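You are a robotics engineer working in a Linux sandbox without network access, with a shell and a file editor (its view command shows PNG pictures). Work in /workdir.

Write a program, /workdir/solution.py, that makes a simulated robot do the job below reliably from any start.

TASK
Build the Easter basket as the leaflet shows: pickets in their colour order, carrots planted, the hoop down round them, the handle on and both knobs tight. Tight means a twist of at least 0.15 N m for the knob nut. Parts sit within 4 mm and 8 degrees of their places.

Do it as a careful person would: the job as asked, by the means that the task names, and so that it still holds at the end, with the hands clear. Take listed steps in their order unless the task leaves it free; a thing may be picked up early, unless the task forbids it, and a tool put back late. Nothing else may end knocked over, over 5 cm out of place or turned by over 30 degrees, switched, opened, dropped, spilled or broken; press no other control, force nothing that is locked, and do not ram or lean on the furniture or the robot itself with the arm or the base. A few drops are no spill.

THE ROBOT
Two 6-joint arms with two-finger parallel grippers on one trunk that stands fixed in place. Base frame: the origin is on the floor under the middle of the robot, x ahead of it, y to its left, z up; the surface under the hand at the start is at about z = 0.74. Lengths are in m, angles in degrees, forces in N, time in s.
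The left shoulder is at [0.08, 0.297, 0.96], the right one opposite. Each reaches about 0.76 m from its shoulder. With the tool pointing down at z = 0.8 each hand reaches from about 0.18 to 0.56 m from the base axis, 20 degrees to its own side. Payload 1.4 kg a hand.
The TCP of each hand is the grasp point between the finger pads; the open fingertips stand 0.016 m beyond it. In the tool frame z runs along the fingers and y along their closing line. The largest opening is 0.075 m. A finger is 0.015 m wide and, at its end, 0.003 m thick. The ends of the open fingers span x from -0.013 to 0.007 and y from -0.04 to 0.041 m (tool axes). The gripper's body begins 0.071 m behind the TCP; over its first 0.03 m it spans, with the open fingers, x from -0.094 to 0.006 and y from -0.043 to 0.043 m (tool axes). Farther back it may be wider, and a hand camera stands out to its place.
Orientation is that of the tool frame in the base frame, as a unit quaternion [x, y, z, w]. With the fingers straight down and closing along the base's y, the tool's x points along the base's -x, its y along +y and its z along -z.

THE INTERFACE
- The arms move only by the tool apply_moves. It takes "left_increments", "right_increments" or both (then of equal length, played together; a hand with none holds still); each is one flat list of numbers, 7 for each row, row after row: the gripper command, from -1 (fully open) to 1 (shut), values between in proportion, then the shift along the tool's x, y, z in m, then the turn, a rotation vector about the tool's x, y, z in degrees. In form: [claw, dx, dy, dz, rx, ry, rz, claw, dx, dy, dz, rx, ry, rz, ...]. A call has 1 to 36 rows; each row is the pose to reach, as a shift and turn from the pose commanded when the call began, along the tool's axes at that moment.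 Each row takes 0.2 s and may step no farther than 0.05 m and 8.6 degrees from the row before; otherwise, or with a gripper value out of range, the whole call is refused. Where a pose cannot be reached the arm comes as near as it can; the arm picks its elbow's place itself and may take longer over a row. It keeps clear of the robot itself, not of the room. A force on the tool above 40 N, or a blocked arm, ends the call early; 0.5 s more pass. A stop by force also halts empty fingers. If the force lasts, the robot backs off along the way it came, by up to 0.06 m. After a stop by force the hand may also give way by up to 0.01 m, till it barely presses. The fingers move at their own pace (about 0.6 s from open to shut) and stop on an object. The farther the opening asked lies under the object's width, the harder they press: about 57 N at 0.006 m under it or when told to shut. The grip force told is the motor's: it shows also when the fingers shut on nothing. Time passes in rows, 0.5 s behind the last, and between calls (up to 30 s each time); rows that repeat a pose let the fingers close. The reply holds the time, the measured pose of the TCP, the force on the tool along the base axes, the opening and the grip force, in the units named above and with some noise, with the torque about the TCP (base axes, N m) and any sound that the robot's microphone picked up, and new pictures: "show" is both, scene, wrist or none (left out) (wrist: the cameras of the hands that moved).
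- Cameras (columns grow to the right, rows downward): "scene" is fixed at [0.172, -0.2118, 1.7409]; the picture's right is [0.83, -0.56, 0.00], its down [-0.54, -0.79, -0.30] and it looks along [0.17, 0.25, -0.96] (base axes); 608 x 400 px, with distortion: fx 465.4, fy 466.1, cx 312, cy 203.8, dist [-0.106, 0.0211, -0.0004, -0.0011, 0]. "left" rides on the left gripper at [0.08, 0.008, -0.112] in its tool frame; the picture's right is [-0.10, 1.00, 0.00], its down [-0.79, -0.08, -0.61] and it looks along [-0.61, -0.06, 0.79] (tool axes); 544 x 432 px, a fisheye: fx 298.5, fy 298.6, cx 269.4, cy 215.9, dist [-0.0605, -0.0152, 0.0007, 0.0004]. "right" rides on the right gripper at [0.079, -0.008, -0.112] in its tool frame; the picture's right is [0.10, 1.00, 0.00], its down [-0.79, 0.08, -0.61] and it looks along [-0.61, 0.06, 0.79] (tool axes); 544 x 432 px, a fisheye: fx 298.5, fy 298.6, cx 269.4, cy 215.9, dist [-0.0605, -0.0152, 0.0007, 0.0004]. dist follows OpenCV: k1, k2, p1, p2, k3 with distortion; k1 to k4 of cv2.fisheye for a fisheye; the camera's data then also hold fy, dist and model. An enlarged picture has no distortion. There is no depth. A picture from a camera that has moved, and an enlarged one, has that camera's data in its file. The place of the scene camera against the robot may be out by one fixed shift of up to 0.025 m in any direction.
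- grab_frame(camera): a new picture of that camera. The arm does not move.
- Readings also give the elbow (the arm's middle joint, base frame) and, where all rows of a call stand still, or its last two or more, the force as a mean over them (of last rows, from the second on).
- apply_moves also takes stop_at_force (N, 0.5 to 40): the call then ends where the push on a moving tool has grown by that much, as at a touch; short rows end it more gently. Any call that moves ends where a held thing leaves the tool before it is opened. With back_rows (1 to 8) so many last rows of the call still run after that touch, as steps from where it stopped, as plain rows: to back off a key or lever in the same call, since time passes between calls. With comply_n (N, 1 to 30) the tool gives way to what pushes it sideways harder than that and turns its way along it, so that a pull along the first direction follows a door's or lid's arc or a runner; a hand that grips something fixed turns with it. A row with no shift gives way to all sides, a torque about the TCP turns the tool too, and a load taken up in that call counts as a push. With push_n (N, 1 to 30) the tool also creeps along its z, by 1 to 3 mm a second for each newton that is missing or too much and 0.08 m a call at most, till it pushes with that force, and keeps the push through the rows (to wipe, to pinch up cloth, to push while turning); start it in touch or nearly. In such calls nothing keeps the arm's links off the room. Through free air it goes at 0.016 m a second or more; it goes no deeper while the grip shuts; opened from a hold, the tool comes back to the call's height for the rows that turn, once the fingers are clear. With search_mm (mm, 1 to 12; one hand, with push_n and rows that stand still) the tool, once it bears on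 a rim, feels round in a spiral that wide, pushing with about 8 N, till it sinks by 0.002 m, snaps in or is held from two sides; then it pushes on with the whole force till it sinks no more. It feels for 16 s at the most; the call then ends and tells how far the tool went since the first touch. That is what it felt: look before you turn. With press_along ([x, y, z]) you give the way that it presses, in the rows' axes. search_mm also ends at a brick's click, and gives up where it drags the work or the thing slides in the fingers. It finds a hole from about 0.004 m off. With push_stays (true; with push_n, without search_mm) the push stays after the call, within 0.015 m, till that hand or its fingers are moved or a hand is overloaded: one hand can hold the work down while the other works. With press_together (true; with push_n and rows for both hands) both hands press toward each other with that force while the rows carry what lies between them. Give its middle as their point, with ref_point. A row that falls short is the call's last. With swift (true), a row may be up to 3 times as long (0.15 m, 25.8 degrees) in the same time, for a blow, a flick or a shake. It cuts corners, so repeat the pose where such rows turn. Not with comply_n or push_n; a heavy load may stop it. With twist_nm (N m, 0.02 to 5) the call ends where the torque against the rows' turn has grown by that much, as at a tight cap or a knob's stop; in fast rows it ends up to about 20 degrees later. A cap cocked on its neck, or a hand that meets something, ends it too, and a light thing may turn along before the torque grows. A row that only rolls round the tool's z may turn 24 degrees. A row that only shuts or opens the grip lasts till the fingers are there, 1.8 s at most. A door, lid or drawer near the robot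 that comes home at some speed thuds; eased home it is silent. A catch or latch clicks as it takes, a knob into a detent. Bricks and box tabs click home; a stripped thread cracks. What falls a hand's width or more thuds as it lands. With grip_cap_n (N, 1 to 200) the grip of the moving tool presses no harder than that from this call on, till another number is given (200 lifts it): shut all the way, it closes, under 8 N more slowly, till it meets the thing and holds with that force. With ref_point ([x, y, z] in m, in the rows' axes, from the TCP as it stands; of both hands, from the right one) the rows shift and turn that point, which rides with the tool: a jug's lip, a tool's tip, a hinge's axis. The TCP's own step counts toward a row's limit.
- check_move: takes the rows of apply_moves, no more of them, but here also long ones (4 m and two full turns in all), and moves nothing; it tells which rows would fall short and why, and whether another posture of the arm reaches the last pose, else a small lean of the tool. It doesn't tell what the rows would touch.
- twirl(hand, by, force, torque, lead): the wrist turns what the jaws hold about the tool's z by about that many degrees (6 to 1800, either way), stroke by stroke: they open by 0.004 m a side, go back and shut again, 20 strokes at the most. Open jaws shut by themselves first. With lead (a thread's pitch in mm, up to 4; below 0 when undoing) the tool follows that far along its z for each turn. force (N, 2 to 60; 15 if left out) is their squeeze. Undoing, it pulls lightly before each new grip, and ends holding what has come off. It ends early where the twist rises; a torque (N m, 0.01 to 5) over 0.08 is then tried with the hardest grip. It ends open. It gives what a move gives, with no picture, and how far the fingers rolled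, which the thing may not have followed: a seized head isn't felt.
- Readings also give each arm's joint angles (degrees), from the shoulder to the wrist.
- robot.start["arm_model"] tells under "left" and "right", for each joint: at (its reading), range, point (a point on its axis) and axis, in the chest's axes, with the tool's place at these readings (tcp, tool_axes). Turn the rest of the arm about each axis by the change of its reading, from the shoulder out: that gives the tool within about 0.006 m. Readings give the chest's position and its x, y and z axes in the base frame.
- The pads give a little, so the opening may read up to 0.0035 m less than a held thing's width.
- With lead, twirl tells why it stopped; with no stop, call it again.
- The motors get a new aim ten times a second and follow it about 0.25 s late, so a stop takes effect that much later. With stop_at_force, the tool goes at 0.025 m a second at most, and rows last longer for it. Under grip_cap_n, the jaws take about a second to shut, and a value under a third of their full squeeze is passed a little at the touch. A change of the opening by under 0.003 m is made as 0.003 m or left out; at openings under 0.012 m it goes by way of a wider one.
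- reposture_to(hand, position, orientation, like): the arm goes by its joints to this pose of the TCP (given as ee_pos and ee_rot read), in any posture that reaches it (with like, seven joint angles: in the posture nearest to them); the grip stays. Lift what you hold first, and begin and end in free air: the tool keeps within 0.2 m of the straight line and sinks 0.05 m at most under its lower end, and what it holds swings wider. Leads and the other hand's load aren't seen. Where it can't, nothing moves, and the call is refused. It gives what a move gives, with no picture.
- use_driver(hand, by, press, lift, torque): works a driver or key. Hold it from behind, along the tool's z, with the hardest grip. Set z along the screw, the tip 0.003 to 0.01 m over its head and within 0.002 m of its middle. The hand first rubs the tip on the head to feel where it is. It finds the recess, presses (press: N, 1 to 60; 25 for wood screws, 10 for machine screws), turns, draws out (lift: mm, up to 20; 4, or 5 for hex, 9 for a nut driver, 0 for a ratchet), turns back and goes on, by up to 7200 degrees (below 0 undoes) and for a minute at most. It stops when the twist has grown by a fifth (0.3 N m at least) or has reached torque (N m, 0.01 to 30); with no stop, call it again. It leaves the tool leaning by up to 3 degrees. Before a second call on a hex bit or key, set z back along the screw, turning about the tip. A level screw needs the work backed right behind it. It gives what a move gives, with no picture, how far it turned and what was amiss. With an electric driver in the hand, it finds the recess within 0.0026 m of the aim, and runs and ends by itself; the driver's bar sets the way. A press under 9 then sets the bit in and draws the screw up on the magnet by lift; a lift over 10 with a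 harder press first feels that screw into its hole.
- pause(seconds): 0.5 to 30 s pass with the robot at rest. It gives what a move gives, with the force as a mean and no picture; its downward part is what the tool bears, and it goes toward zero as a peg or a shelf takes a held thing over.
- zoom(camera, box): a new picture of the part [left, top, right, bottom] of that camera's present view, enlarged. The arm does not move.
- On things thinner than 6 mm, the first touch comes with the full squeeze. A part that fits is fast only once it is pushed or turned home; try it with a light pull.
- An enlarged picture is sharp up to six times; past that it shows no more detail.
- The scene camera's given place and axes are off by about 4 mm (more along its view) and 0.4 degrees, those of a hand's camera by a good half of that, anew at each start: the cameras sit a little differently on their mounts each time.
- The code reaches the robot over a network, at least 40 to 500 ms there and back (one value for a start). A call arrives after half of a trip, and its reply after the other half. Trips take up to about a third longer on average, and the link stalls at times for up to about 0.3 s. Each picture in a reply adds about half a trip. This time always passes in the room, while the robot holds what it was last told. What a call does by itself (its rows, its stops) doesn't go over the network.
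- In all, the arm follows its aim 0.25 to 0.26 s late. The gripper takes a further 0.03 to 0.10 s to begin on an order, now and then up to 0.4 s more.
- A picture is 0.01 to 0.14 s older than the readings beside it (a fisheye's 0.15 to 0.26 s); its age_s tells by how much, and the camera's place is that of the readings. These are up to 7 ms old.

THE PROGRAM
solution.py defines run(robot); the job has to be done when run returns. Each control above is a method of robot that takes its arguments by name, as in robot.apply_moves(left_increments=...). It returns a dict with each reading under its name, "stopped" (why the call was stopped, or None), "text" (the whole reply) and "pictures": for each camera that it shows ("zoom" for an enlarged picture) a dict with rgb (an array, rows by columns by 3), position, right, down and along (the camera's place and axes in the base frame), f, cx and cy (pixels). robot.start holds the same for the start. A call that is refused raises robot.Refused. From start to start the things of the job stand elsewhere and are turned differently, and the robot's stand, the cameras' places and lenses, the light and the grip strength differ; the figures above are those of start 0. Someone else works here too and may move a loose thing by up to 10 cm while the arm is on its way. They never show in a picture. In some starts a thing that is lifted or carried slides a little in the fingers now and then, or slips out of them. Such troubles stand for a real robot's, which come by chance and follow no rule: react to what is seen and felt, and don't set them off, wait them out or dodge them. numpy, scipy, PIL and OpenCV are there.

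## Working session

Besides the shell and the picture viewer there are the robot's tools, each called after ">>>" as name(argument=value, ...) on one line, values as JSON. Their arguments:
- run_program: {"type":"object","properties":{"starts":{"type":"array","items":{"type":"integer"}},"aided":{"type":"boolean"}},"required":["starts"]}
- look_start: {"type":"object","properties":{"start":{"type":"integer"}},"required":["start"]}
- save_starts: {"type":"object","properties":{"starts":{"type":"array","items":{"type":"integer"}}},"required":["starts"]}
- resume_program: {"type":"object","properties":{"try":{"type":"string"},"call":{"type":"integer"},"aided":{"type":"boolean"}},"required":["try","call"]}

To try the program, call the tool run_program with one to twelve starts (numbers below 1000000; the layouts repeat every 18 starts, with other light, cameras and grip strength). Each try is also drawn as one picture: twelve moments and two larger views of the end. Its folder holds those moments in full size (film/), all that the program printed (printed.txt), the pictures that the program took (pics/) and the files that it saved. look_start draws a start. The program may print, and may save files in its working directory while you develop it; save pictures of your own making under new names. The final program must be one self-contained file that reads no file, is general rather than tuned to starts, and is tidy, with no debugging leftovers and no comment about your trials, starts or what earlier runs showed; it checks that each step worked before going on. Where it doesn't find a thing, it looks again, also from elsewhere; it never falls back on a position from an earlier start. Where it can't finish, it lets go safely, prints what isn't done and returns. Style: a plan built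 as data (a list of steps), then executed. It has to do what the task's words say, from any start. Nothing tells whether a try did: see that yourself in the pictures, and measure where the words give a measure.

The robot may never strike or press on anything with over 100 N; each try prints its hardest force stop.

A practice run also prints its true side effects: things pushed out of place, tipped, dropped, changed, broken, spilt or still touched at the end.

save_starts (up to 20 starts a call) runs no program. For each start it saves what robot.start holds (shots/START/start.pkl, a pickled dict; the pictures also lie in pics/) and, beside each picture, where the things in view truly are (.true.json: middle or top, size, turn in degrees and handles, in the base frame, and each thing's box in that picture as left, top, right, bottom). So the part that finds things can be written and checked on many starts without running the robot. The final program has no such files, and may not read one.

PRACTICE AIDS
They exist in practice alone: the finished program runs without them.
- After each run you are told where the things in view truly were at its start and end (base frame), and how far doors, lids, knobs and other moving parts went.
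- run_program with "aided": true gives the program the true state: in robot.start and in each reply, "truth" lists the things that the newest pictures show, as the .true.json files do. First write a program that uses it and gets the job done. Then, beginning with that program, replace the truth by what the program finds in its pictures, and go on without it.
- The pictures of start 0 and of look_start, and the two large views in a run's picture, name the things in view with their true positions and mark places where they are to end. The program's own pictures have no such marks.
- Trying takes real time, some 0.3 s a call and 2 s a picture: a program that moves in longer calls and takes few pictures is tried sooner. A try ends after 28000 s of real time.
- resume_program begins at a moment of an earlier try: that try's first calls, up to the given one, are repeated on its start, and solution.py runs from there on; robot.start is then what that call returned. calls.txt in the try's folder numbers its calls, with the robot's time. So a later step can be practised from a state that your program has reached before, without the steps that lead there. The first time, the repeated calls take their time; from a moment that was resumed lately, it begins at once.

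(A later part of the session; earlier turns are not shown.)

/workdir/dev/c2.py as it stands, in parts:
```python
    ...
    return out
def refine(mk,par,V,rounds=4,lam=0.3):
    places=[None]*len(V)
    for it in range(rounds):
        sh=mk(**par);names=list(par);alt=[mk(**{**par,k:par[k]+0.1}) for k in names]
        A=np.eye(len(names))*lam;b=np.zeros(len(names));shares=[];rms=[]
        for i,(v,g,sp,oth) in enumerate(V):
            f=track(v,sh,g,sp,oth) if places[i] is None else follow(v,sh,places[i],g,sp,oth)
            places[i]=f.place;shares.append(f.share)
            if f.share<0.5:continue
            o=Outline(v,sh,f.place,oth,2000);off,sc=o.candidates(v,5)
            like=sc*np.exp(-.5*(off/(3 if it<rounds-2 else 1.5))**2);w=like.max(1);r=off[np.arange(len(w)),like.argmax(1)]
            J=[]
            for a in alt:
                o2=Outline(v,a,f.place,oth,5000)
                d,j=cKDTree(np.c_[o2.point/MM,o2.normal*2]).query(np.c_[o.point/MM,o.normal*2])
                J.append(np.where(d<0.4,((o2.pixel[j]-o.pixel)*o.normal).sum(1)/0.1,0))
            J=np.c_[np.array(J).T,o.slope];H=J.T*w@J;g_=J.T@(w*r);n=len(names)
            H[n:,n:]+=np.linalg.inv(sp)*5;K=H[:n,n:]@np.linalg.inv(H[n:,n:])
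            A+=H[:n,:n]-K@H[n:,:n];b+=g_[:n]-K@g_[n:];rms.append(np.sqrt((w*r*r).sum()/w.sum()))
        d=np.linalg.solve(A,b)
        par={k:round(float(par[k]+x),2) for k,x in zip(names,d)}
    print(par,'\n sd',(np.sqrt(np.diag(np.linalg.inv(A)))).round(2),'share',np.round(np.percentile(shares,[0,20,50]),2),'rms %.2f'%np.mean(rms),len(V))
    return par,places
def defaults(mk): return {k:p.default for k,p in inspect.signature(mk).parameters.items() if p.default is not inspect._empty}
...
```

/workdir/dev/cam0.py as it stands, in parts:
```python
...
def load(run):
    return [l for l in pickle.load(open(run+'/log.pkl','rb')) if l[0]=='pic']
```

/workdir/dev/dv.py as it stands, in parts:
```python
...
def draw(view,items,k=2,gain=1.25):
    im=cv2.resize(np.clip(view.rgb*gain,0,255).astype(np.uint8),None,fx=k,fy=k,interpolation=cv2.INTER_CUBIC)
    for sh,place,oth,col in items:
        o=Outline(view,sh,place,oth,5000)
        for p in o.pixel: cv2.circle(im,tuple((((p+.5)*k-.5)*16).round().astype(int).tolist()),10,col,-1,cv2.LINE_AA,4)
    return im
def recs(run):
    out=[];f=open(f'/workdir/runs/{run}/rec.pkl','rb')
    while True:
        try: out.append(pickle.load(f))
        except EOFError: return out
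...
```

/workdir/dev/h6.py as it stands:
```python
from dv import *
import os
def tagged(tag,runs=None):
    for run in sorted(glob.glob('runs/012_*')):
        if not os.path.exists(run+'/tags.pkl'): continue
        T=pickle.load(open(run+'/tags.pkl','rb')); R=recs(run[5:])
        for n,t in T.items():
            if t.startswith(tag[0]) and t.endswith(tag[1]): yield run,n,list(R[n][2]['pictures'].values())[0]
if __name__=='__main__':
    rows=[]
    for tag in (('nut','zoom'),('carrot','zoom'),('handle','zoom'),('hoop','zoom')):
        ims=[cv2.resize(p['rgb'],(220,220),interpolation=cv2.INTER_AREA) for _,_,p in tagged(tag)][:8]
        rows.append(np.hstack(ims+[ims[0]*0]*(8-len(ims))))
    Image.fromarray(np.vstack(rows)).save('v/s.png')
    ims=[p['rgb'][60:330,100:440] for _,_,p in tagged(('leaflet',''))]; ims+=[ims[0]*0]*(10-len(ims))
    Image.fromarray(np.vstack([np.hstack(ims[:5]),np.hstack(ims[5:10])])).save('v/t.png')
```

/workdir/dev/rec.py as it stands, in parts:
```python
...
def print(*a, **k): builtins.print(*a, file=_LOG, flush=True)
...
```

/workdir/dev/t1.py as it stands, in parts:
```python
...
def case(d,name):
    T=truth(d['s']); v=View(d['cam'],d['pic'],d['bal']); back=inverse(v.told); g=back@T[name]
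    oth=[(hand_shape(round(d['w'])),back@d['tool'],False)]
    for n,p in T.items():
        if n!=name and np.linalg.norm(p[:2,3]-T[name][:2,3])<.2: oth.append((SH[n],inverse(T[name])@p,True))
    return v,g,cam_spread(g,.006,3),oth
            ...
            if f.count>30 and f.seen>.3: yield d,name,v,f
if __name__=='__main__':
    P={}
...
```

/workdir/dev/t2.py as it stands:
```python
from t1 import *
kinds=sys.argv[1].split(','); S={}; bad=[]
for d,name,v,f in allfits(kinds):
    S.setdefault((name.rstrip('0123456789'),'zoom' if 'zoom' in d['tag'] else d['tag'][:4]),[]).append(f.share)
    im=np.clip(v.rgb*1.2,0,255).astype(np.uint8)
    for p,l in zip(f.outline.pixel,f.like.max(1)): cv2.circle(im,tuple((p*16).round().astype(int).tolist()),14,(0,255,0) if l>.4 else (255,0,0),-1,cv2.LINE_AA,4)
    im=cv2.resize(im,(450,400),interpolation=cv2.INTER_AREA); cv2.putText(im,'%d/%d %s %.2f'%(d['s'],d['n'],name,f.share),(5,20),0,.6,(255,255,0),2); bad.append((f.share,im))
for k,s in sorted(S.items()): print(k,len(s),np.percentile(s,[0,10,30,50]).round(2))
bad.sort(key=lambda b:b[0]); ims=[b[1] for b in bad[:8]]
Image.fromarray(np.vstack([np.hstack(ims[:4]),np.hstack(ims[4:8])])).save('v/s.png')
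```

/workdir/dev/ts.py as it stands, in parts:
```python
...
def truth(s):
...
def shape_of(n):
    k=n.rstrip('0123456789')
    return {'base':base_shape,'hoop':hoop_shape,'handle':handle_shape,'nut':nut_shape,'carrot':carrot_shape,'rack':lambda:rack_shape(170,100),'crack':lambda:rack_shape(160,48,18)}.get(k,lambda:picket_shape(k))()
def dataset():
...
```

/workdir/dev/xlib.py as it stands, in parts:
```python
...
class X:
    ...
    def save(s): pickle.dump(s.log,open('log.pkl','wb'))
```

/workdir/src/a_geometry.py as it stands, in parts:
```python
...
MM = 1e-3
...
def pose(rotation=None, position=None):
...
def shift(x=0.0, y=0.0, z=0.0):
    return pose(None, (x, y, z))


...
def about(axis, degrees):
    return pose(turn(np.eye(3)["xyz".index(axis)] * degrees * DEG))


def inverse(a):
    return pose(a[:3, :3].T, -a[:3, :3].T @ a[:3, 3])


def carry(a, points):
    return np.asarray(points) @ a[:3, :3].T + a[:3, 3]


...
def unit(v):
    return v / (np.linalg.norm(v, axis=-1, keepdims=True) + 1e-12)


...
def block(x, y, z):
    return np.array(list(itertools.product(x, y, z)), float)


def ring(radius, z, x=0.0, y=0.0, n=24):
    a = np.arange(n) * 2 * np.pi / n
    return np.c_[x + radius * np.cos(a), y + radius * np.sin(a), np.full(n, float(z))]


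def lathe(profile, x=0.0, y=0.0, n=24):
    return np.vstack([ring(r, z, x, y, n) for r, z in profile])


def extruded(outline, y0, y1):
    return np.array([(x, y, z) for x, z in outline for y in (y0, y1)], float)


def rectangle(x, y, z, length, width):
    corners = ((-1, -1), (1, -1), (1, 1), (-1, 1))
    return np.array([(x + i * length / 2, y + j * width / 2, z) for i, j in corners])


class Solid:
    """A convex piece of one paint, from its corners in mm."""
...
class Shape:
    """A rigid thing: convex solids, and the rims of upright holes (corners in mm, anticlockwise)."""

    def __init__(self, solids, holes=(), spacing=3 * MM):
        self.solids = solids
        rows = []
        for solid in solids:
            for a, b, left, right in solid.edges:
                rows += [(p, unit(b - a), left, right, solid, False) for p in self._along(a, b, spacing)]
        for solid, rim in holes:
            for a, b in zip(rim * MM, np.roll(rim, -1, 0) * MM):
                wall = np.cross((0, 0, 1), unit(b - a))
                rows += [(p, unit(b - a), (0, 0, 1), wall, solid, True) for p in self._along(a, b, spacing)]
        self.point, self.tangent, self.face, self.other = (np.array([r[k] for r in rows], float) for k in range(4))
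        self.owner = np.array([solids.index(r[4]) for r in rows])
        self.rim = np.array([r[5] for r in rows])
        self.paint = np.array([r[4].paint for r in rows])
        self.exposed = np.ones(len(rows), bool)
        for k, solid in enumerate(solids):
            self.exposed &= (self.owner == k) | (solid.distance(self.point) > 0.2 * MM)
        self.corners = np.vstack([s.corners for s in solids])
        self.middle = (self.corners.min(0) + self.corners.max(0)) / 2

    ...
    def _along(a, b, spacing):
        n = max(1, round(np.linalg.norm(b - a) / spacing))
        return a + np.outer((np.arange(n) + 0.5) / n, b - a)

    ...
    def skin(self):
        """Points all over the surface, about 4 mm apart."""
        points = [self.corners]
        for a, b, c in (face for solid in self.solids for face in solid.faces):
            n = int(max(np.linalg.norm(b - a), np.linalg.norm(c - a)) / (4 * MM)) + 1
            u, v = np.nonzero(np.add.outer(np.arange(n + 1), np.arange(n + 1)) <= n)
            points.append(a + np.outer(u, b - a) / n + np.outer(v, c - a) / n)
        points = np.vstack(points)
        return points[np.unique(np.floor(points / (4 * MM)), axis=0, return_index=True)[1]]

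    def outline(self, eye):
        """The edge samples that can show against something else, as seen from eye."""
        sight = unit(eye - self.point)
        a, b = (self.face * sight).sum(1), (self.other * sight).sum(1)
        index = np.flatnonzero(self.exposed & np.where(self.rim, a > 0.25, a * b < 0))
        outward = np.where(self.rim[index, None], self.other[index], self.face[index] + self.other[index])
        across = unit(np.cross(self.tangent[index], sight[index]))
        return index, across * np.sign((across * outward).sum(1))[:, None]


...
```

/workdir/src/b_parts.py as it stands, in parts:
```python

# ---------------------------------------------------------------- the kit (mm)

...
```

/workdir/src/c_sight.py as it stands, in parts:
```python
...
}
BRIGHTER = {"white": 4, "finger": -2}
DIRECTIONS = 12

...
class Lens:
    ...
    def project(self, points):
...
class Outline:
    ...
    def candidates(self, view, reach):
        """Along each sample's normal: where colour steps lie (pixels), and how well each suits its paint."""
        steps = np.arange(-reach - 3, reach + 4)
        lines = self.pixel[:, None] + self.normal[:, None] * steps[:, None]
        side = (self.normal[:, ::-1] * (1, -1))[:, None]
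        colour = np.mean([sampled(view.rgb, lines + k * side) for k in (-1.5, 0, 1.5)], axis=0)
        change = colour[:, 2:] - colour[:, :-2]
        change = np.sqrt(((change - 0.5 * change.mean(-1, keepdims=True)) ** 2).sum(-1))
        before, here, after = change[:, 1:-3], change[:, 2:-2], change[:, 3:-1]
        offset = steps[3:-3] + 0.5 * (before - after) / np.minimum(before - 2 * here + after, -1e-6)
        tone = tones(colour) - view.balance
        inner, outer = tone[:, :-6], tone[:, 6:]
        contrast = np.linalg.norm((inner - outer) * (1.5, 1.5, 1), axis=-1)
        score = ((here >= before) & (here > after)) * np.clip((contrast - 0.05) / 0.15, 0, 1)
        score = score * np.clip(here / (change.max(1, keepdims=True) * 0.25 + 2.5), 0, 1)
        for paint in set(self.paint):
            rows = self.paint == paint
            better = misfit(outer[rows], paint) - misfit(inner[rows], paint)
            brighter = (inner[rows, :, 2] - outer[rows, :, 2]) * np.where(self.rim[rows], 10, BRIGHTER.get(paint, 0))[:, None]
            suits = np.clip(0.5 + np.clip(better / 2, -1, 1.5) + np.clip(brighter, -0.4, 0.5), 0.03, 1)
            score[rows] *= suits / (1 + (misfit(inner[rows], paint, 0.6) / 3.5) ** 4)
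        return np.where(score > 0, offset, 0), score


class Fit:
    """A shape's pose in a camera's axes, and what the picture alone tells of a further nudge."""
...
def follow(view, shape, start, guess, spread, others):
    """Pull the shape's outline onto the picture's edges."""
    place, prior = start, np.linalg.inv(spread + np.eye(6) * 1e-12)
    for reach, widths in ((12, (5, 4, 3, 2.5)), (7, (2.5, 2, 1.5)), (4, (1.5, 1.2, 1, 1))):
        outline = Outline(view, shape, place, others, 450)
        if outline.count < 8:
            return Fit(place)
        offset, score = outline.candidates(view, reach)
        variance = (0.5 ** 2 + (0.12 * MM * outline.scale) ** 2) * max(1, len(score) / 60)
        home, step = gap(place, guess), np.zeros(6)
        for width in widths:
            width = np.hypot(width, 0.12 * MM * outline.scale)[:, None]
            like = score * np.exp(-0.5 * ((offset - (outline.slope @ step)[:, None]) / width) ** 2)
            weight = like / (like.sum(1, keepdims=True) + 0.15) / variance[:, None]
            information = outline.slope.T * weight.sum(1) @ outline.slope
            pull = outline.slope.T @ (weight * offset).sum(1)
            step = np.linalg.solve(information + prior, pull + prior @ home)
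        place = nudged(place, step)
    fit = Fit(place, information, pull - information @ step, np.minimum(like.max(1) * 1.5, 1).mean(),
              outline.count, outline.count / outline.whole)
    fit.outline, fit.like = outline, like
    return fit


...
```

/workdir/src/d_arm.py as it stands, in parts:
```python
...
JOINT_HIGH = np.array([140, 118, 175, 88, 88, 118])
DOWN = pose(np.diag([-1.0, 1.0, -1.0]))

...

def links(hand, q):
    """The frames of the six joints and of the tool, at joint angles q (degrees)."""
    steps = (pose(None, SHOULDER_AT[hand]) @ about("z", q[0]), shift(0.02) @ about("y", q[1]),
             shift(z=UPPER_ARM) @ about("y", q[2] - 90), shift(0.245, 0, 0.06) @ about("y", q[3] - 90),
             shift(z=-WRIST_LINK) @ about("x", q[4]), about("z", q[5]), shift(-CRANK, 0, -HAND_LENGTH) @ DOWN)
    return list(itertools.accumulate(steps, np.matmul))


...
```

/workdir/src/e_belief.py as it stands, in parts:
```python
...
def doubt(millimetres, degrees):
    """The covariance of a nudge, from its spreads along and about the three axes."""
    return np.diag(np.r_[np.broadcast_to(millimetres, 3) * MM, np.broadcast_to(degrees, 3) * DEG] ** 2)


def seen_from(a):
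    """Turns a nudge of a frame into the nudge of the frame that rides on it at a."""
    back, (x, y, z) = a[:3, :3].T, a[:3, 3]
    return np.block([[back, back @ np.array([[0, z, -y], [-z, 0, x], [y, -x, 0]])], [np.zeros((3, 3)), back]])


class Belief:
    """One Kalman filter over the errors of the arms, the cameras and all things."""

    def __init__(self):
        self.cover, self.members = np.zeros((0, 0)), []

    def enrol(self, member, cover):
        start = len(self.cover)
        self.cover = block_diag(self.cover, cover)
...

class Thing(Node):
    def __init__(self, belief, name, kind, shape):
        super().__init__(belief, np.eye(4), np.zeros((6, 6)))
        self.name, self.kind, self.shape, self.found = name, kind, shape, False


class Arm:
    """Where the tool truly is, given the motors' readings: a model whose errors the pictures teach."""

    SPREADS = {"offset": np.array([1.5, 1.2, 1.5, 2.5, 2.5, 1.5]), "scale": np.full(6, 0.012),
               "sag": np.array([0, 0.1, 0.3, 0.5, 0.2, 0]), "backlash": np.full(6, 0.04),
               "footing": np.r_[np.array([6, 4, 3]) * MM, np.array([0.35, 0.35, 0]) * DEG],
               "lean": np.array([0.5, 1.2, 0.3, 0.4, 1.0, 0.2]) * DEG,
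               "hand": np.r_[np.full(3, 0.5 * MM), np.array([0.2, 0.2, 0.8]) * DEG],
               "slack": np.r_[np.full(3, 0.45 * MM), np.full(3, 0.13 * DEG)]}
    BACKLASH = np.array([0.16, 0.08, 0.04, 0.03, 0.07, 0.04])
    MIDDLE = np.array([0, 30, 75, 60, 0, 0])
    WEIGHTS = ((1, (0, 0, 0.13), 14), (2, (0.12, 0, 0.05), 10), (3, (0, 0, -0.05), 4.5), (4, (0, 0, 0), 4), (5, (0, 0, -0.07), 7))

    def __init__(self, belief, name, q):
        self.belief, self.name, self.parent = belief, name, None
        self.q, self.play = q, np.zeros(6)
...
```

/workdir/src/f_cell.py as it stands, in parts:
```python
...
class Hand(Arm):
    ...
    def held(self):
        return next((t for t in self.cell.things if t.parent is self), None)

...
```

View /workdir/v/s.png

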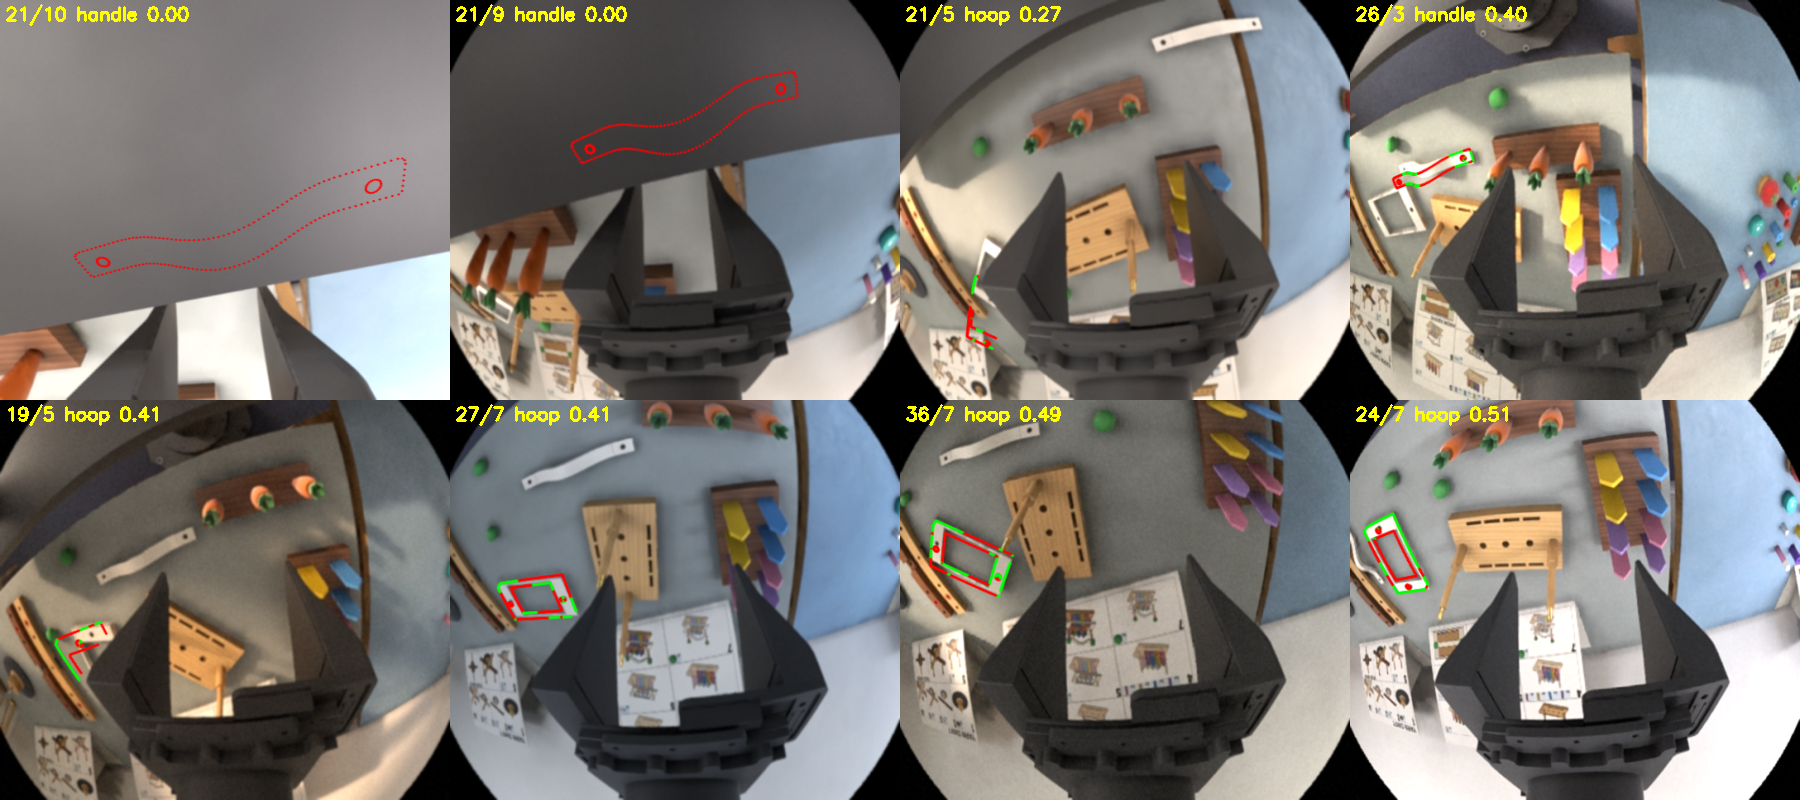

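```bash
cd /workdir && python3 - <<'EOF'
s=open('src/a_geometry.py').read()
s=s.replace('''            for a, b, left, right in solid.edges:
                rows += [(p, unit(b - a), left, right, solid, False) for p in self._along(a, b, spacing)]
''','''            for a, b, *faces in solid.edges:
                lower, upper = sorted(faces, key=lambda normal: normal[2])
                crease = solid.paint == "white" and upper[2] > 0.5 and lower[2] < 0.3
                rows += [(p, unit(b - a), upper, lower, solid, crease) for p in self._along(a, b, spacing)]
''')
s=s.replace("np.where(self.rim, a > 0.25, a * b < 0)","((a * b < 0) | (self.rim & (a > 0.2)))")
s=s.replace("""        outward = np.where(self.rim[index, None], self.other[index], self.face[index] + self.other[index])
""","""        outward = self.other[index] + self.face[index] * ~(self.rim & (a > 0))[index, None]
""")
s=s.replace("""                rows += [(p, unit(b - a), (0, 0, 1), wall, solid, True) for p in self._along(a, b, spacing)]""","""                rows += [(p, unit(b - a), (0, 0, 1), (0, 0, 1) + wall * 1e-3, solid, True) for p in self._along(a, b, spacing)]""") if 0 else s
s=s.replace("((a * b < 0) | (self.rim & (a > 0.2)))","np.where(self.rim, (a > 0.2) | ((a * b < 0) & ~self.hole), a * b < 0)")
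s=s.replace("""        for solid, rim in holes:""","""        outside = len(rows)
        for solid, rim in holes:""")
s=s.replace("""        self.rim = np.array([r[5] for r in rows])
""","""        self.rim, self.hole = np.array([r[5] for r in rows]), np.arange(len(rows)) >= outside
""")
open('src/a_geometry.py','w').write(s)
s=open('src/c_sight.py').read()
s=s.replace('BRIGHTER = {"white": 4, "finger": -2}\n','')
s=s.replace("""            brighter = (inner[rows, :, 2] - outer[rows, :, 2]) * np.where(self.rim[rows], 10, BRIGHTER.get(paint, 0))[:, None]
            suits = np.clip(0.5 + np.clip(better / 2, -1, 1.5) + np.clip(brighter, -0.4, 0.5), 0.03, 1)
""","""            brighter = (inner[rows, :, 2] - outer[rows, :, 2]) * (5 * self.rim[rows, None] - 2 * (paint == "finger"))
            suits = np.clip(0.5 + np.clip(better / 2, -1, 1.5) + np.clip(brighter, -0.5, 0.7), 0.03, 1)
""")
s=s.replace("""    fit = Fit(place, information, pull - information @ step, np.minimum(like.max(1) * 1.5, 1).mean(),
""","""    plain = np.where((outline.paint == "white") & ~outline.rim, 0.3, 1)
    fit = Fit(place, information, pull - information @ step, np.minimum(like.max(1) * 1.5, 1) @ plain / plain.sum(),
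""")
open('src/c_sight.py','w').write(s)
EOF
time timeout 300 python3 dev/t2.py base,hoop,handle
cat > dev/t3.py <<'EOF'
from t1 import *
from scipy.spatial import cKDTree
import inspect
src=open('dev/c2.py').read(); exec(src[src.index('def refine'):src.index('if __name__')])
def crack(r0=5.5,z0=13,r1=9.5,z1=38,r2=11.5,z2=62,r3=8.5,z3=69,pitch=56,H=18,L=160,W=48,foot=6):
    S=[Solid('rack',block((-L/2,L/2),(-W/2,W/2),(0,H)))]
    for x in (-pitch,0,pitch):
        S+=[Solid('carrot',lathe(((r0,foot),(r0,z0+foot)),x)),Solid('carrot',lathe(((r0,z0+foot),(r1,z1+foot),(r2,z2+foot),(r3,z3+foot)),x)),Solid('green',lathe(((6,z3+foot),(11,95),(11,109)),x,n=10))]
    s=Shape(S,spacing=2*MM); s.exposed&=s.paint!='green'; return s
V=[]
for d in dataset():
    if d['tag'].startswith('carrot') or (d['tag']=='lookout' and d['cam']=='left' and d['n']==3):
        v,g,sp,oth=case(d,'crack'); V.append((v,g,sp,oth[:1]))
p=defaults(crack); p.pop('foot'); refine(crack,p,V,6)
EOF
time timeout 500 python3 dev/t3.py
```

```text
('base', 'base') 9 [0.97 0.98 0.98 0.98]
('base', 'leaf') 6 [0.91 0.92 0.94 0.95]
('base', 'look') 39 [0.83 0.89 0.94 0.98]
('base', 'zoom') 9 [0.92 0.96 0.97 0.98]
('handle', 'hand') 8 [0.   0.63 0.9  0.92]
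('handle', 'leaf') 1 [0.92 0.92 0.92 0.92]
('handle', 'look') 32 [0.4  0.85 0.94 0.96]
('handle', 'zoom') 8 [0.   0.48 0.86 0.92]
('hoop', 'hoop') 9 [0.86 0.89 0.92 0.94]
('hoop', 'leaf') 2 [0.89 0.9  0.91 0.92]
('hoop', 'look') 42 [0.23 0.72 0.83 0.88]
('hoop', 'zoom') 9 [0.54 0.62 0.87 0.94]
{'r0': 4.78, 'z0': 9.19, 'r1': 9.99, 'z1': 45.3, 'r2': 11.6, 'z2': 70.49, 'r3': 10.0, 'z3': 77.02, 'pitch': 55.54, 'H': 18.49, 'L': 158.38, 'W': 47.38} 
 sd [0.12 0.83 0.04 0.38 0.02 0.24 0.11 0.3  0.08 0.16 0.24 0.09] share [0.04 0.85 0.94] rms 0.42 30
real	0m27.972s
user	0m27.436s
sys	0m0.547s

real	0m19.439s
user	0m24.379s
sys	0m0.584s
```

```bash
cd /workdir && cat > dev/t4.py <<'EOF'
from t1 import *
from scipy.spatial import cKDTree
import inspect
src=open('dev/c2.py').read(); exec(src[src.index('def refine'):src.index('if __name__')])
def nut(r0=9,r1=12,r2=13.3,r3=13.3,r4=11.7,r5=8.5,r6=4):
    return Shape([Solid('green',lathe(((r0,0),(r1,3),(r2,7),(13.5,10.5),(r3,14),(r4,18),(r5,21.3),(r6,23)),n=32))],spacing=1.5*MM)
V=[]
for d in dataset():
    if d['tag'].startswith('nut') and 'zoom' in d['tag']:
        v,g,sp,oth=case(d,d['tag'].split()[0]); V.append((v,g,sp,oth[:1]))
p,pl=refine(nut,defaults(nut),V,6,lam=3)
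ims=[cv2.resize(draw(v,[(nut(**p),q,oth,(255,0,0))],1),(300,300),interpolation=cv2.INTER_AREA) for (v,g,sp,oth),q in zip(V,pl)][:12]
Image.fromarray(np.vstack([np.hstack(ims[:6]),np.hstack(ims[6:])])).save('v/s.png')
print([round(np.degrees(np.arccos(-q[2,2]))) for q in pl])
EOF
time timeout 500 python3 dev/t4.py; grep -n "nut" -i runs/013_start0/printed.txt | head -5; ls runs
```

```text
{'r0': 10.27, 'r1': 13.07, 'r2': 13.55, 'r3': 13.77, 'r4': 12.05, 'r5': 8.8, 'r6': 4.0} 
 sd [0.1  0.03 0.02 0.02 0.02 0.03 0.58] share [0.82 0.92 0.94] rms 0.77 17
[51, 53, 51, 53, 53, 54, 80, 51, 51, 53, 52, 53, 53, 53, 53, 54, 51]
002_start0
003_start0
004_start0
005_start0
006_start0
006_start7
007_start0
007_start7
008_start5
009_start5
010_start5
011_start23
011_start5
012_start19
012_start20
012_start21
012_start22
012_start24
012_start26
012_start27
012_start28
012_start30
012_start31
012_start34
012_start36
013_start0
real	0m7.213s
user	0m9.138s
sys	0m0.339s
```

View /workdir/v/s.png

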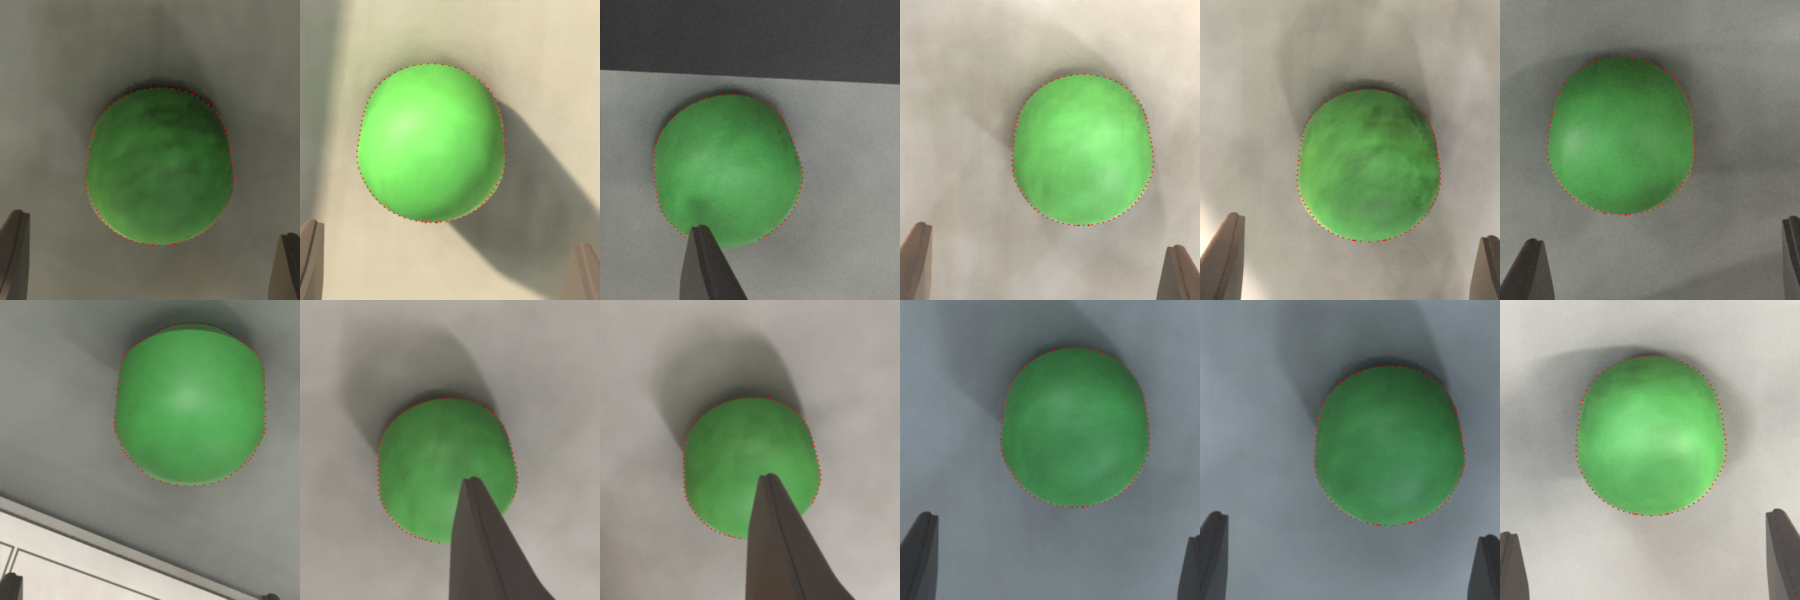

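```bash
cd /workdir && python3 - <<'EOF'
s=open('dev/t4.py').read()
a=s.index('def nut(');b=s.index('V=[]')
s=s[:a]+'''def nut(r0=10.5,z1=4,z2=15,r4=11.7,r5=8.5,z6=23):
    return Shape([Solid('green',lathe(((r0,0),(13.5,z1),(13.5,z2),(r4,18.3),(r5,21),(4,z6)),n=32))],spacing=1.5*MM)
'''+s[b:s.index('ims=')]
open('dev/t4.py','w').write(s.replace('lam=3','lam=1'))
EOF
timeout 500 python3 dev/t4.py
```

```text
{'r0': 9.31, 'z1': 4.59, 'z2': 15.67, 'r4': 11.66, 'r5': 9.75, 'z6': 23.0} 
 sd [0.07 0.04 0.03 0.03 0.03 1.  ] share [0.98 1.   1.  ] rms 0.25 17
```

```bash
cd /workdir && python3 - <<'EOF'
s=open('src/a_geometry.py').read()
a=s.index("# ---------------------------------------------------------------- the kit")
s=s[:a].rstrip()+"\n"
open('src/a_geometry.py','w').write(s)
EOF
head -12 src/b_parts.py | head -3; cat > dev/t5.py <<'EOF'
from ts import *
ims=[]
for s in range(18):
    S=pickle.load(open(f'shots/{s}/start.pkl','rb')); p=S['pictures']['scene']; L=Lens(p); T=truth(s)
    P=np.vstack([carry(q,shape_of(n).corners) for n,q in T.items()]); px=L.project(carry(inverse(L.told),P))
    print(s,np.round(p['position'],2),np.round(p['along'],2),round(p['f']),px.min(0).round(),(L.size-px.max(0)).round())
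    if s in (2,3,5,9,13,16): ims.append(p['rgb'])
Image.fromarray(np.vstack([np.hstack(ims[:3]),np.hstack(ims[3:])])).save('v/s.png')
EOF
python3 dev/t5.py
```

```text
# ---------------------------------------------------------------- the kit (mm)
0 [ 0.17 -0.21  1.74] [ 0.17  0.25 -0.96] 465 [224.  62.] [143.  52.]
1 [ 0.22 -0.8   1.25] [ 0.25  0.83 -0.49] 430 [208. 146.] [194.  41.]
2 [ 0.17 -0.32  1.78] [ 0.1   0.29 -0.95] 433 [256.  91.] [143.  47.]
3 [0.03 0.09 1.82] [ 0.28 -0.15 -0.95] 435 [194.  96.] [215.  74.]
4 [ 0.29 -0.    1.72] [ 0.19  0.12 -0.97] 493 [202.  87.] [131.  52.]
5 [-0.11  0.01  2.03] [ 0.35  0.01 -0.94] 493 [211. 144.] [187. 128.]
6 [0.15 0.23 1.77] [ 0.27 -0.3  -0.92] 407 [184. 123.] [201.  97.]
7 [ 0.13 -0.04  1.73] [ 0.27  0.12 -0.96] 487 [223. 111.] [115.  76.]
8 [0.32 0.31 1.77] [ 0.1  -0.27 -0.96] 411 [216.  90.] [227.  99.]
9 [0.28 0.02 1.83] [ 0.15  0.09 -0.98] 475 [243.  98.] [89. 65.]
10 [ 0.24 -0.16  1.77] [ 0.24  0.22 -0.95] 456 [191.  93.] [151.  49.]
11 [ 0.22 -0.26  1.7 ] [ 0.16  0.33 -0.93] 453 [255.  98.] [137.  44.]
12 [0.16 0.1  1.82] [ 0.19 -0.1  -0.98] 442 [238. 101.] [149. 147.]
13 [ 0.1  -0.05  1.75] [ 0.21  0.18 -0.96] 459 [217.  86.] [158.  71.]
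14 [-0.06  0.12  2.13] [ 0.27 -0.09 -0.96] 493 [217. 118.] [185. 151.]
15 [0.06 0.08 1.75] [ 0.27 -0.11 -0.96] 380 [198. 117.] [182. 133.]
16 [0.24 0.25 1.83] [ 0.2  -0.21 -0.96] 399 [214.  88.] [189. 113.]
17 [ 0.24 -0.13  1.72] [ 0.16  0.31 -0.94] 443 [274. 111.] [133.  40.]Traceback (most recent call last):
  File "<stdin>", line 2, in <module>
ValueError: substring not found
```

View /workdir/v/s.png

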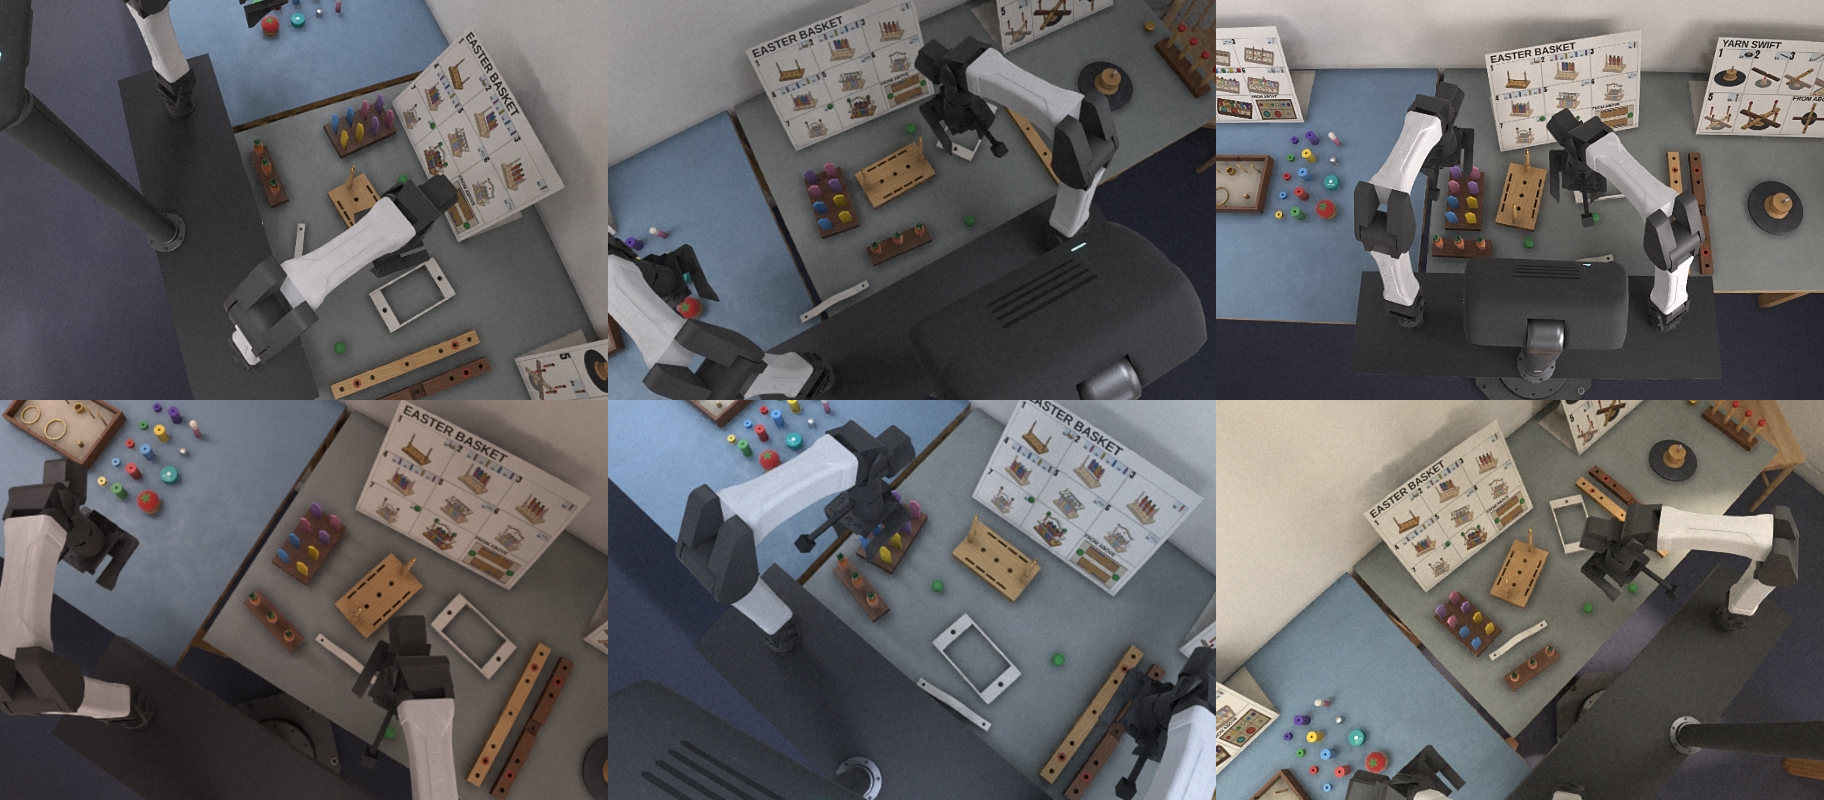

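```bash
cd /workdir && cat > src/b_parts.py <<'EOF'


# ---------------------------------------------------------------- the kit (mm)

PLATE, HOLE_DEPTH = 18.0, 12.0
POST_X, SHOULDER, POST_TOP, STUD_TOP = 78.0, 62.5, 133.0, 151.5
ROW_Y, SLOT_X, HOLE_X = 43.0, (-46.5, -15.5, 15.5, 46.5), (-40.0, 0.0, 40.0)
PICKET_LENGTH, HANDLE_FOOT = 91.0, 5.0
COLOURS = ("pink", "yellow", "blue", "lilac")
DOWN = pose(np.diag([-1.0, 1.0, -1.0]))


def at_mm(x=0.0, y=0.0, z=0.0):
    return shift(x * MM, y * MM, z * MM)


RACK_SLOTS = [at_mm(x, y, 6) @ about("z", 90) for x in (-66, -22, 22, 66) for y in (-26, 26)]
RACK_HOLES = [at_mm(x, 0, 6) for x in (-56, 0, 56)]


def base_shape():
    plate = Solid("wood", block((-92, 92), (-54, 54), (0, PLATE)))
    solids = [plate]
    for x in (-POST_X, POST_X):
        solids += [Solid("wood", lathe(((8.5, PLATE), (8.5, SHOULDER)), x)),
                   Solid("wood", lathe(((5.2, SHOULDER), (5.2, POST_TOP)), x)),
                   Solid("brass", lathe(((3, POST_TOP), (3, STUD_TOP - 1.5), (2, STUD_TOP - 0.5)), x))]
    holes = [(plate, rectangle(x, y, PLATE, 25.8, 5.7)) for x in SLOT_X for y in (-ROW_Y, ROW_Y)]
    return Shape(solids, holes + [(plate, ring(6, PLATE, x, n=16)) for x in HOLE_X])


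def picket_shape(colour):
    outline = ((-12.5, 0), (12.5, 0), (12.5, 77.3), (0, PICKET_LENGTH), (-12.5, 77.3))
    return Shape([Solid(colour, extruded(outline, -2.5, 2.5))], spacing=1.5 * MM)


def hoop_shape():
    ends = [Solid("white", block((s * 64.2, s * 92), (-47, 47), (0, 14))) for s in (-1, 1)]
    rails = [Solid("white", block((-92, 92), (s * 47, s * 51.5), (0, 14))) for s in (-1, 1)]
    return Shape(ends + rails, [(end, ring(5.9, 14, s * POST_X)) for end, s in zip(ends, (-1, 1))])


def handle_shape():
    ends = [Solid("white", block((s * 62, s * 92), (-9, 9), (0, HANDLE_FOOT))) for s in (-1, 1)]
    xs = np.linspace(-62, 62, 17)
    zs = 29 * np.cos(xs / 62 * np.pi / 2) ** 2
    arch = [Solid("white", extruded(((a, c), (b, d), (a, c + 5), (b, d + 5)), -9, 9))
            for a, b, c, d in zip(xs, xs[1:], zs, zs[1:])]
    return Shape(ends + arch, [(end, ring(3.65, HANDLE_FOOT, s * POST_X)) for end, s in zip(ends, (-1, 1))])


def nut_shape():
    profile = ((9.3, 0), (13.5, 4.6), (13.5, 15.7), (9.75, 21), (4, 23))
    return Shape([Solid("green", lathe(profile, n=32))], spacing=1.5 * MM)


def carrot_shape():
    shape = Shape([Solid("carrot", lathe(((4.8, 9), (10, 45), (11.55, 70.5), (9.5, 77)))),
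                   Solid("carrot", lathe(((4.8, 0), (4.8, 9)))),
                   Solid("green", lathe(((5, 77), (10.5, 95), (10.5, 103)), n=10))], spacing=2 * MM)
    shape.exposed &= shape.paint == "carrot"
    return shape


def rack_shape(length, width):
    return Shape([Solid("rack", block((-length / 2, length / 2), (-width / 2, width / 2), (0, 18.7)))])


def trunk_shape():
    """What the hands must keep out of near the robot itself, in the base frame."""
    shoulders = [lathe(((70, 885), (70, 1070)), 60, y, n=12) for y in (-300, 300)]
    solids = [block((100, 178), (-500, 500), (760, 885)), lathe(((60, 885), (60, 1200)), n=8), *shoulders]
    return Shape([Solid("trunk", corners) for corners in solids], spacing=1.0, grain=14 * MM)


def backdrop_shape():
    """The room that the leaning leaflet may take up behind the kit."""
    return Shape([Solid("leaflet", extruded(((0, 0), (150, 260), (152, 259), (2, 0)), -450, 450))], spacing=1.0, grain=14 * MM)


@functools.lru_cache(maxsize=None)
def hand_shape(opening):
    """The fingers at an opening in mm, the gripper's body, the wrist and the camera, in tool axes."""
    knee, waist, root = ((-21, -4, 0, 5), (6, -10.5, 0, 7.5)), (-48, -28, 2.7, 14), (-48, -60, 4, 24)
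    pieces = (((-3, 16, 0, 2.8), (6, 16, 0, 2.8), *knee),
              (*knee, waist, root, (6, -50, 3, 24), (6, -60, 4, 24)),
              (waist, root, (-72, -42, 3, 20), (-96, -47, 4, 24), (-96, -60, 4, 24)))
    corners = [np.array([(x, side * (opening / 2 + y), z) for x, z, *ys in piece for y in ys])
               for side in (-1, 1) for piece in pieces]
    wide = max(opening / 2 + 24, 37)
    corners += [block((-96, 6), (-wide, wide), (-71, -60)), block((-94, 6), (-43, 43), (-101, -71)),
                lathe(((38, -205), (38, -101)), -44, n=8), block((-10, 70), (-12, 12), (-140, -112)),
                block((68, 104), (-24, 24), (-140, -114))]
    shape = Shape([Solid("finger", c) for c in corners], spacing=2.5 * MM, grain=9 * MM)
    shape.exposed &= (shape.point[:, 2] > -36 * MM) & (shape.point[:, 0] > -45 * MM)
    return shape


def grasp_frame(yaw=0.0, tilt=0.0, roll=0.0):
    """Fingers down, the camera looking toward `yaw`, the tips then swung forward by `tilt` and aside by `roll`."""
    return about("z", yaw) @ about("y", -tilt) @ about("x", roll) @ DOWN


class Grasp:
    """A way to hold a thing: the fingertips reach `past` mm beyond `point`, where it is `width` mm thick."""

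    def __init__(self, point, frame, past, width, cost=0.0, soft=False, rough=False):
        self.at = at_mm(*point) @ frame @ at_mm(z=past - 16)
        self.width, self.cost, self.rough = width, cost, rough
        self.open, self.shut = width + 14, width - 2.5 if soft else 0


class Kind:
    """A sort of thing: its shape, the turns that leave it the same, how it comes to lie and how it is held."""

    def __init__(self, name, shape, turns, rests=(), grasps=()):
        self.name, self.shape, self.grasps = name, shape, list(grasps)
        self.paint = shape.solids[0].paint
        self.variants = np.array([about("z", a) for a in np.arange(turns) * 360 / turns])
        self.round = turns > 2
        self.rests = [self.grounded(rest) for rest in (np.eye(4), *rests)]

    def grounded(self, rest):
        """Turned like that, with its middle over the origin and its lowest point at height 0."""
        x, y, _ = carry(rest, self.shape.middle)
        return shift(-x, -y, -carry(rest, self.shape.corners)[:, 2].min()) @ rest


def kinds():
    tilts = range(0, 50, 5)
    by_faces = [Grasp((0, 0, 77), grasp_frame(0, t), 10, 5, abs(t - 8) / 25) for t in range(-15, 50, 5)]
    by_edges = [Grasp((0, 0, 60), grasp_frame(90, t), 8, 25, abs(t - 10) / 30, rough=True) for t in tilts]
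    by_edges += [Grasp((0, 0, 60), grasp_frame(90, t), past, 25, 2, rough=True) for t, past in ((-45, -3.5), (-55, -2), (65, 4.5))]
    made = [Kind(colour + " picket", picket_shape(colour), 2, [about("x", 90)], by_faces + by_edges) for colour in COLOURS]
    made += [
        Kind("carrot", carrot_shape(), 24, [about("x", 83)],
             [Grasp((0, 0, 63), grasp_frame(0, t), 8, 22.5, abs(t - 10) / 30, soft=True) for t in range(-50, 75, 10)]),
        Kind("hoop", hoop_shape(), 2, [],
             [Grasp((0, 49.25, 7), grasp_frame(yaw, t), 4 - t / 12, 4.5, t / 20) for yaw in (0, 180) for t in tilts]),
        Kind("handle", handle_shape(), 2, [about("x", 90), about("x", 180) @ about("y", 21)],
             [Grasp((0, 0, 31.5), grasp_frame(0, t, roll), 9, 18, t / 20 + abs(roll) / 8, rough=roll != 0)
              for t in tilts for roll in (0, -10, 10, -20, 20, -30, 30)]),
        Kind("knob nut", nut_shape(), 24, [about("x", 90), about("x", 180)],
             [Grasp((0, 0, 10), grasp_frame(0, t), 6.5 - t / 15, 27, abs(t - 5) / 20) for t in range(-45, 60, 5)]),
        Kind("base", base_shape(), 2, [],
             [Grasp((POST_X, 0, 118), grasp_frame(yaw, t), 10, 10.4, t / 30) for yaw in range(0, 360, 15) for t in range(0, 60, 10)]),
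        Kind("picket rack", rack_shape(170, 100), 2),
        Kind("carrot rack", rack_shape(160, 48), 2),
        Kind("trunk", trunk_shape(), 1),
        Kind("backdrop", backdrop_shape(), 1)]
    return {kind.name: kind for kind in made}
EOF
python3 - <<'EOF'
import re
s=open('/workdir/src/d_arm.py').read()
a=s.index("DOWN = pose"); b=s.index("def links")
s=s[:a].rstrip()+"\n\n\n"+s[b:]
open('/workdir/src/d_arm.py','w').write(s)
s=open('/workdir/src/a_geometry.py').read()
s=s.replace("""    def __init__(self, solids, holes=(), spacing=3 * MM):
        self.solids = solids
""","""    def __init__(self, solids, holes=(), spacing=3 * MM, grain=4 * MM):
        self.solids, self.grain = solids, grain
""")
s=s.replace('"""Points all over the surface, about 4 mm apart."""','"""Points all over the surface, about a grain apart."""').replace("/ (4 * MM)) + 1","/ self.grain) + 1").replace("np.floor(points / (4 * MM))","np.floor(points / self.grain)")
open('/workdir/src/a_geometry.py','w').write(s)
s=open('/workdir/src/e_belief.py').read()
a=s.index("class Thing(Node)"); b=s.index("class Arm:")
s=s[:a]+'''class Thing(Node):
    def __init__(self, belief, kind):
        super().__init__(belief, np.eye(4), np.zeros((6, 6)))
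        self.kind, self.name, self.shape, self.found = kind, kind.name, kind.shape, False

    def middle(self):
        return carry(self.pose(), self.shape.middle)

    def corners(self):
        return carry(self.pose(), self.shape.corners)

    def unrest(self):
        """How it may have moved unnoticed: in the fingers, in its seat, or on the table."""
        if isinstance(self.parent, Arm):
            return doubt_at(self.at, (4, 0.5, 4), (1.5, 7, 1.5))
        if self.parent:
            return doubt((0.6, 0.6, 3), 3)
        return doubt_at(pose(self.at[:3, :3]), (6, 6, 0), (0, 0, 5))


'''+s[b:]
s=s.replace('''class Belief:''','''def doubt_at(a, millimetres, degrees):
    """The same doubt of a frame, for the frame that rides on it at a."""
    return seen_from(a) @ doubt(millimetres, degrees) @ seen_from(a).T


class Belief:''')
open('/workdir/src/e_belief.py','w').write(s)
EOF
```

```text
(no output)
```

```bash
cd /workdir && cat runs/*/printed.txt runs/*/log.txt 2>/dev/null | grep -E "apply_moves|reposture" | sed -E 's/\[[0-9]+\]//; s/[0-9.]+/N/g' | cut -c1-260 | sort | uniq -c | sort -rn | head -12; python3 - <<'EOF'
import sys; sys.path.insert(0,'dev')
from dv import *
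R=recs('011_start5')
print([r['text'] for m,k,r in R if m=='apply_moves'][5])
print([r['text'] for m,k,r in R if m=='reposture_to'][0][:300])
EOF
```

```text
      1 after reposture [-N  N -N -N -N -N]
      1 after reposture [-N  N  N -N -N -N  ]
      1 after reposture [-N  N  N  -N  N   N]
      1     apply_moves None the left tool went since the first touch: [N, -N, N]
clock: 18.1
left_ee_pos: [0.4169, 0.178, 0.8279]
left_ee_rot: [0.707, 0.699, -0.087, 0.063]
left_force: [-0.2, -0.7, 1.1]
left_moment: [-0.03, 0.05, -0.02]
left_width: 0.02
left_grip_force: 0.1
left_joint angles: [19.7, 31.1, 0.0, 99.2, 47.5, 77.9, -70.8]
left_elbow: [0.2069, 0.2471, 1.1858]
right_ee_pos: [0.2502, -0.4511, 1.0006]
right_ee_rot: [0.26, 0.965, 0.0, 0.002]
right_force: [0.9, -0.5, 0.0]
right_moment: [-0.06, 0.0, -0.03]
right_width: 0.0751
right_grip_force: 0.1
right_joint angles: [-37.3, 3.1, 0.0, 96.8, 80.0, 89.9, -7.0]
right_elbow: [0.0869, -0.321, 1.2239]
left joints allow a turn about the tool's z of: [40.0, -200.0]
chest position: [-0.0002, -0.0001, 0.9599]
chest axes: [[1.0, 0.0, 0.0], [0.0, 1.0, 0.0], [0.0, 0.0, 1.0]]
clock: 346.2
left_ee_pos: [0.4335, 0.0929, 0.8432]
left_ee_rot: [0.085, 0.992, -0.009, 0.088]
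left_force: [3.3, -2.4, -0.5]
left_moment: [-0.03, 0.0, -0.01]
left_width: 0.0041
left_grip_force: 56.9
left_joint angles: [28.3, 39.5, 0.0, 82.0, 48.9, 93.0, 18.2]
left_elbow: [0.225, 0.2111, 1.164]
right_
```

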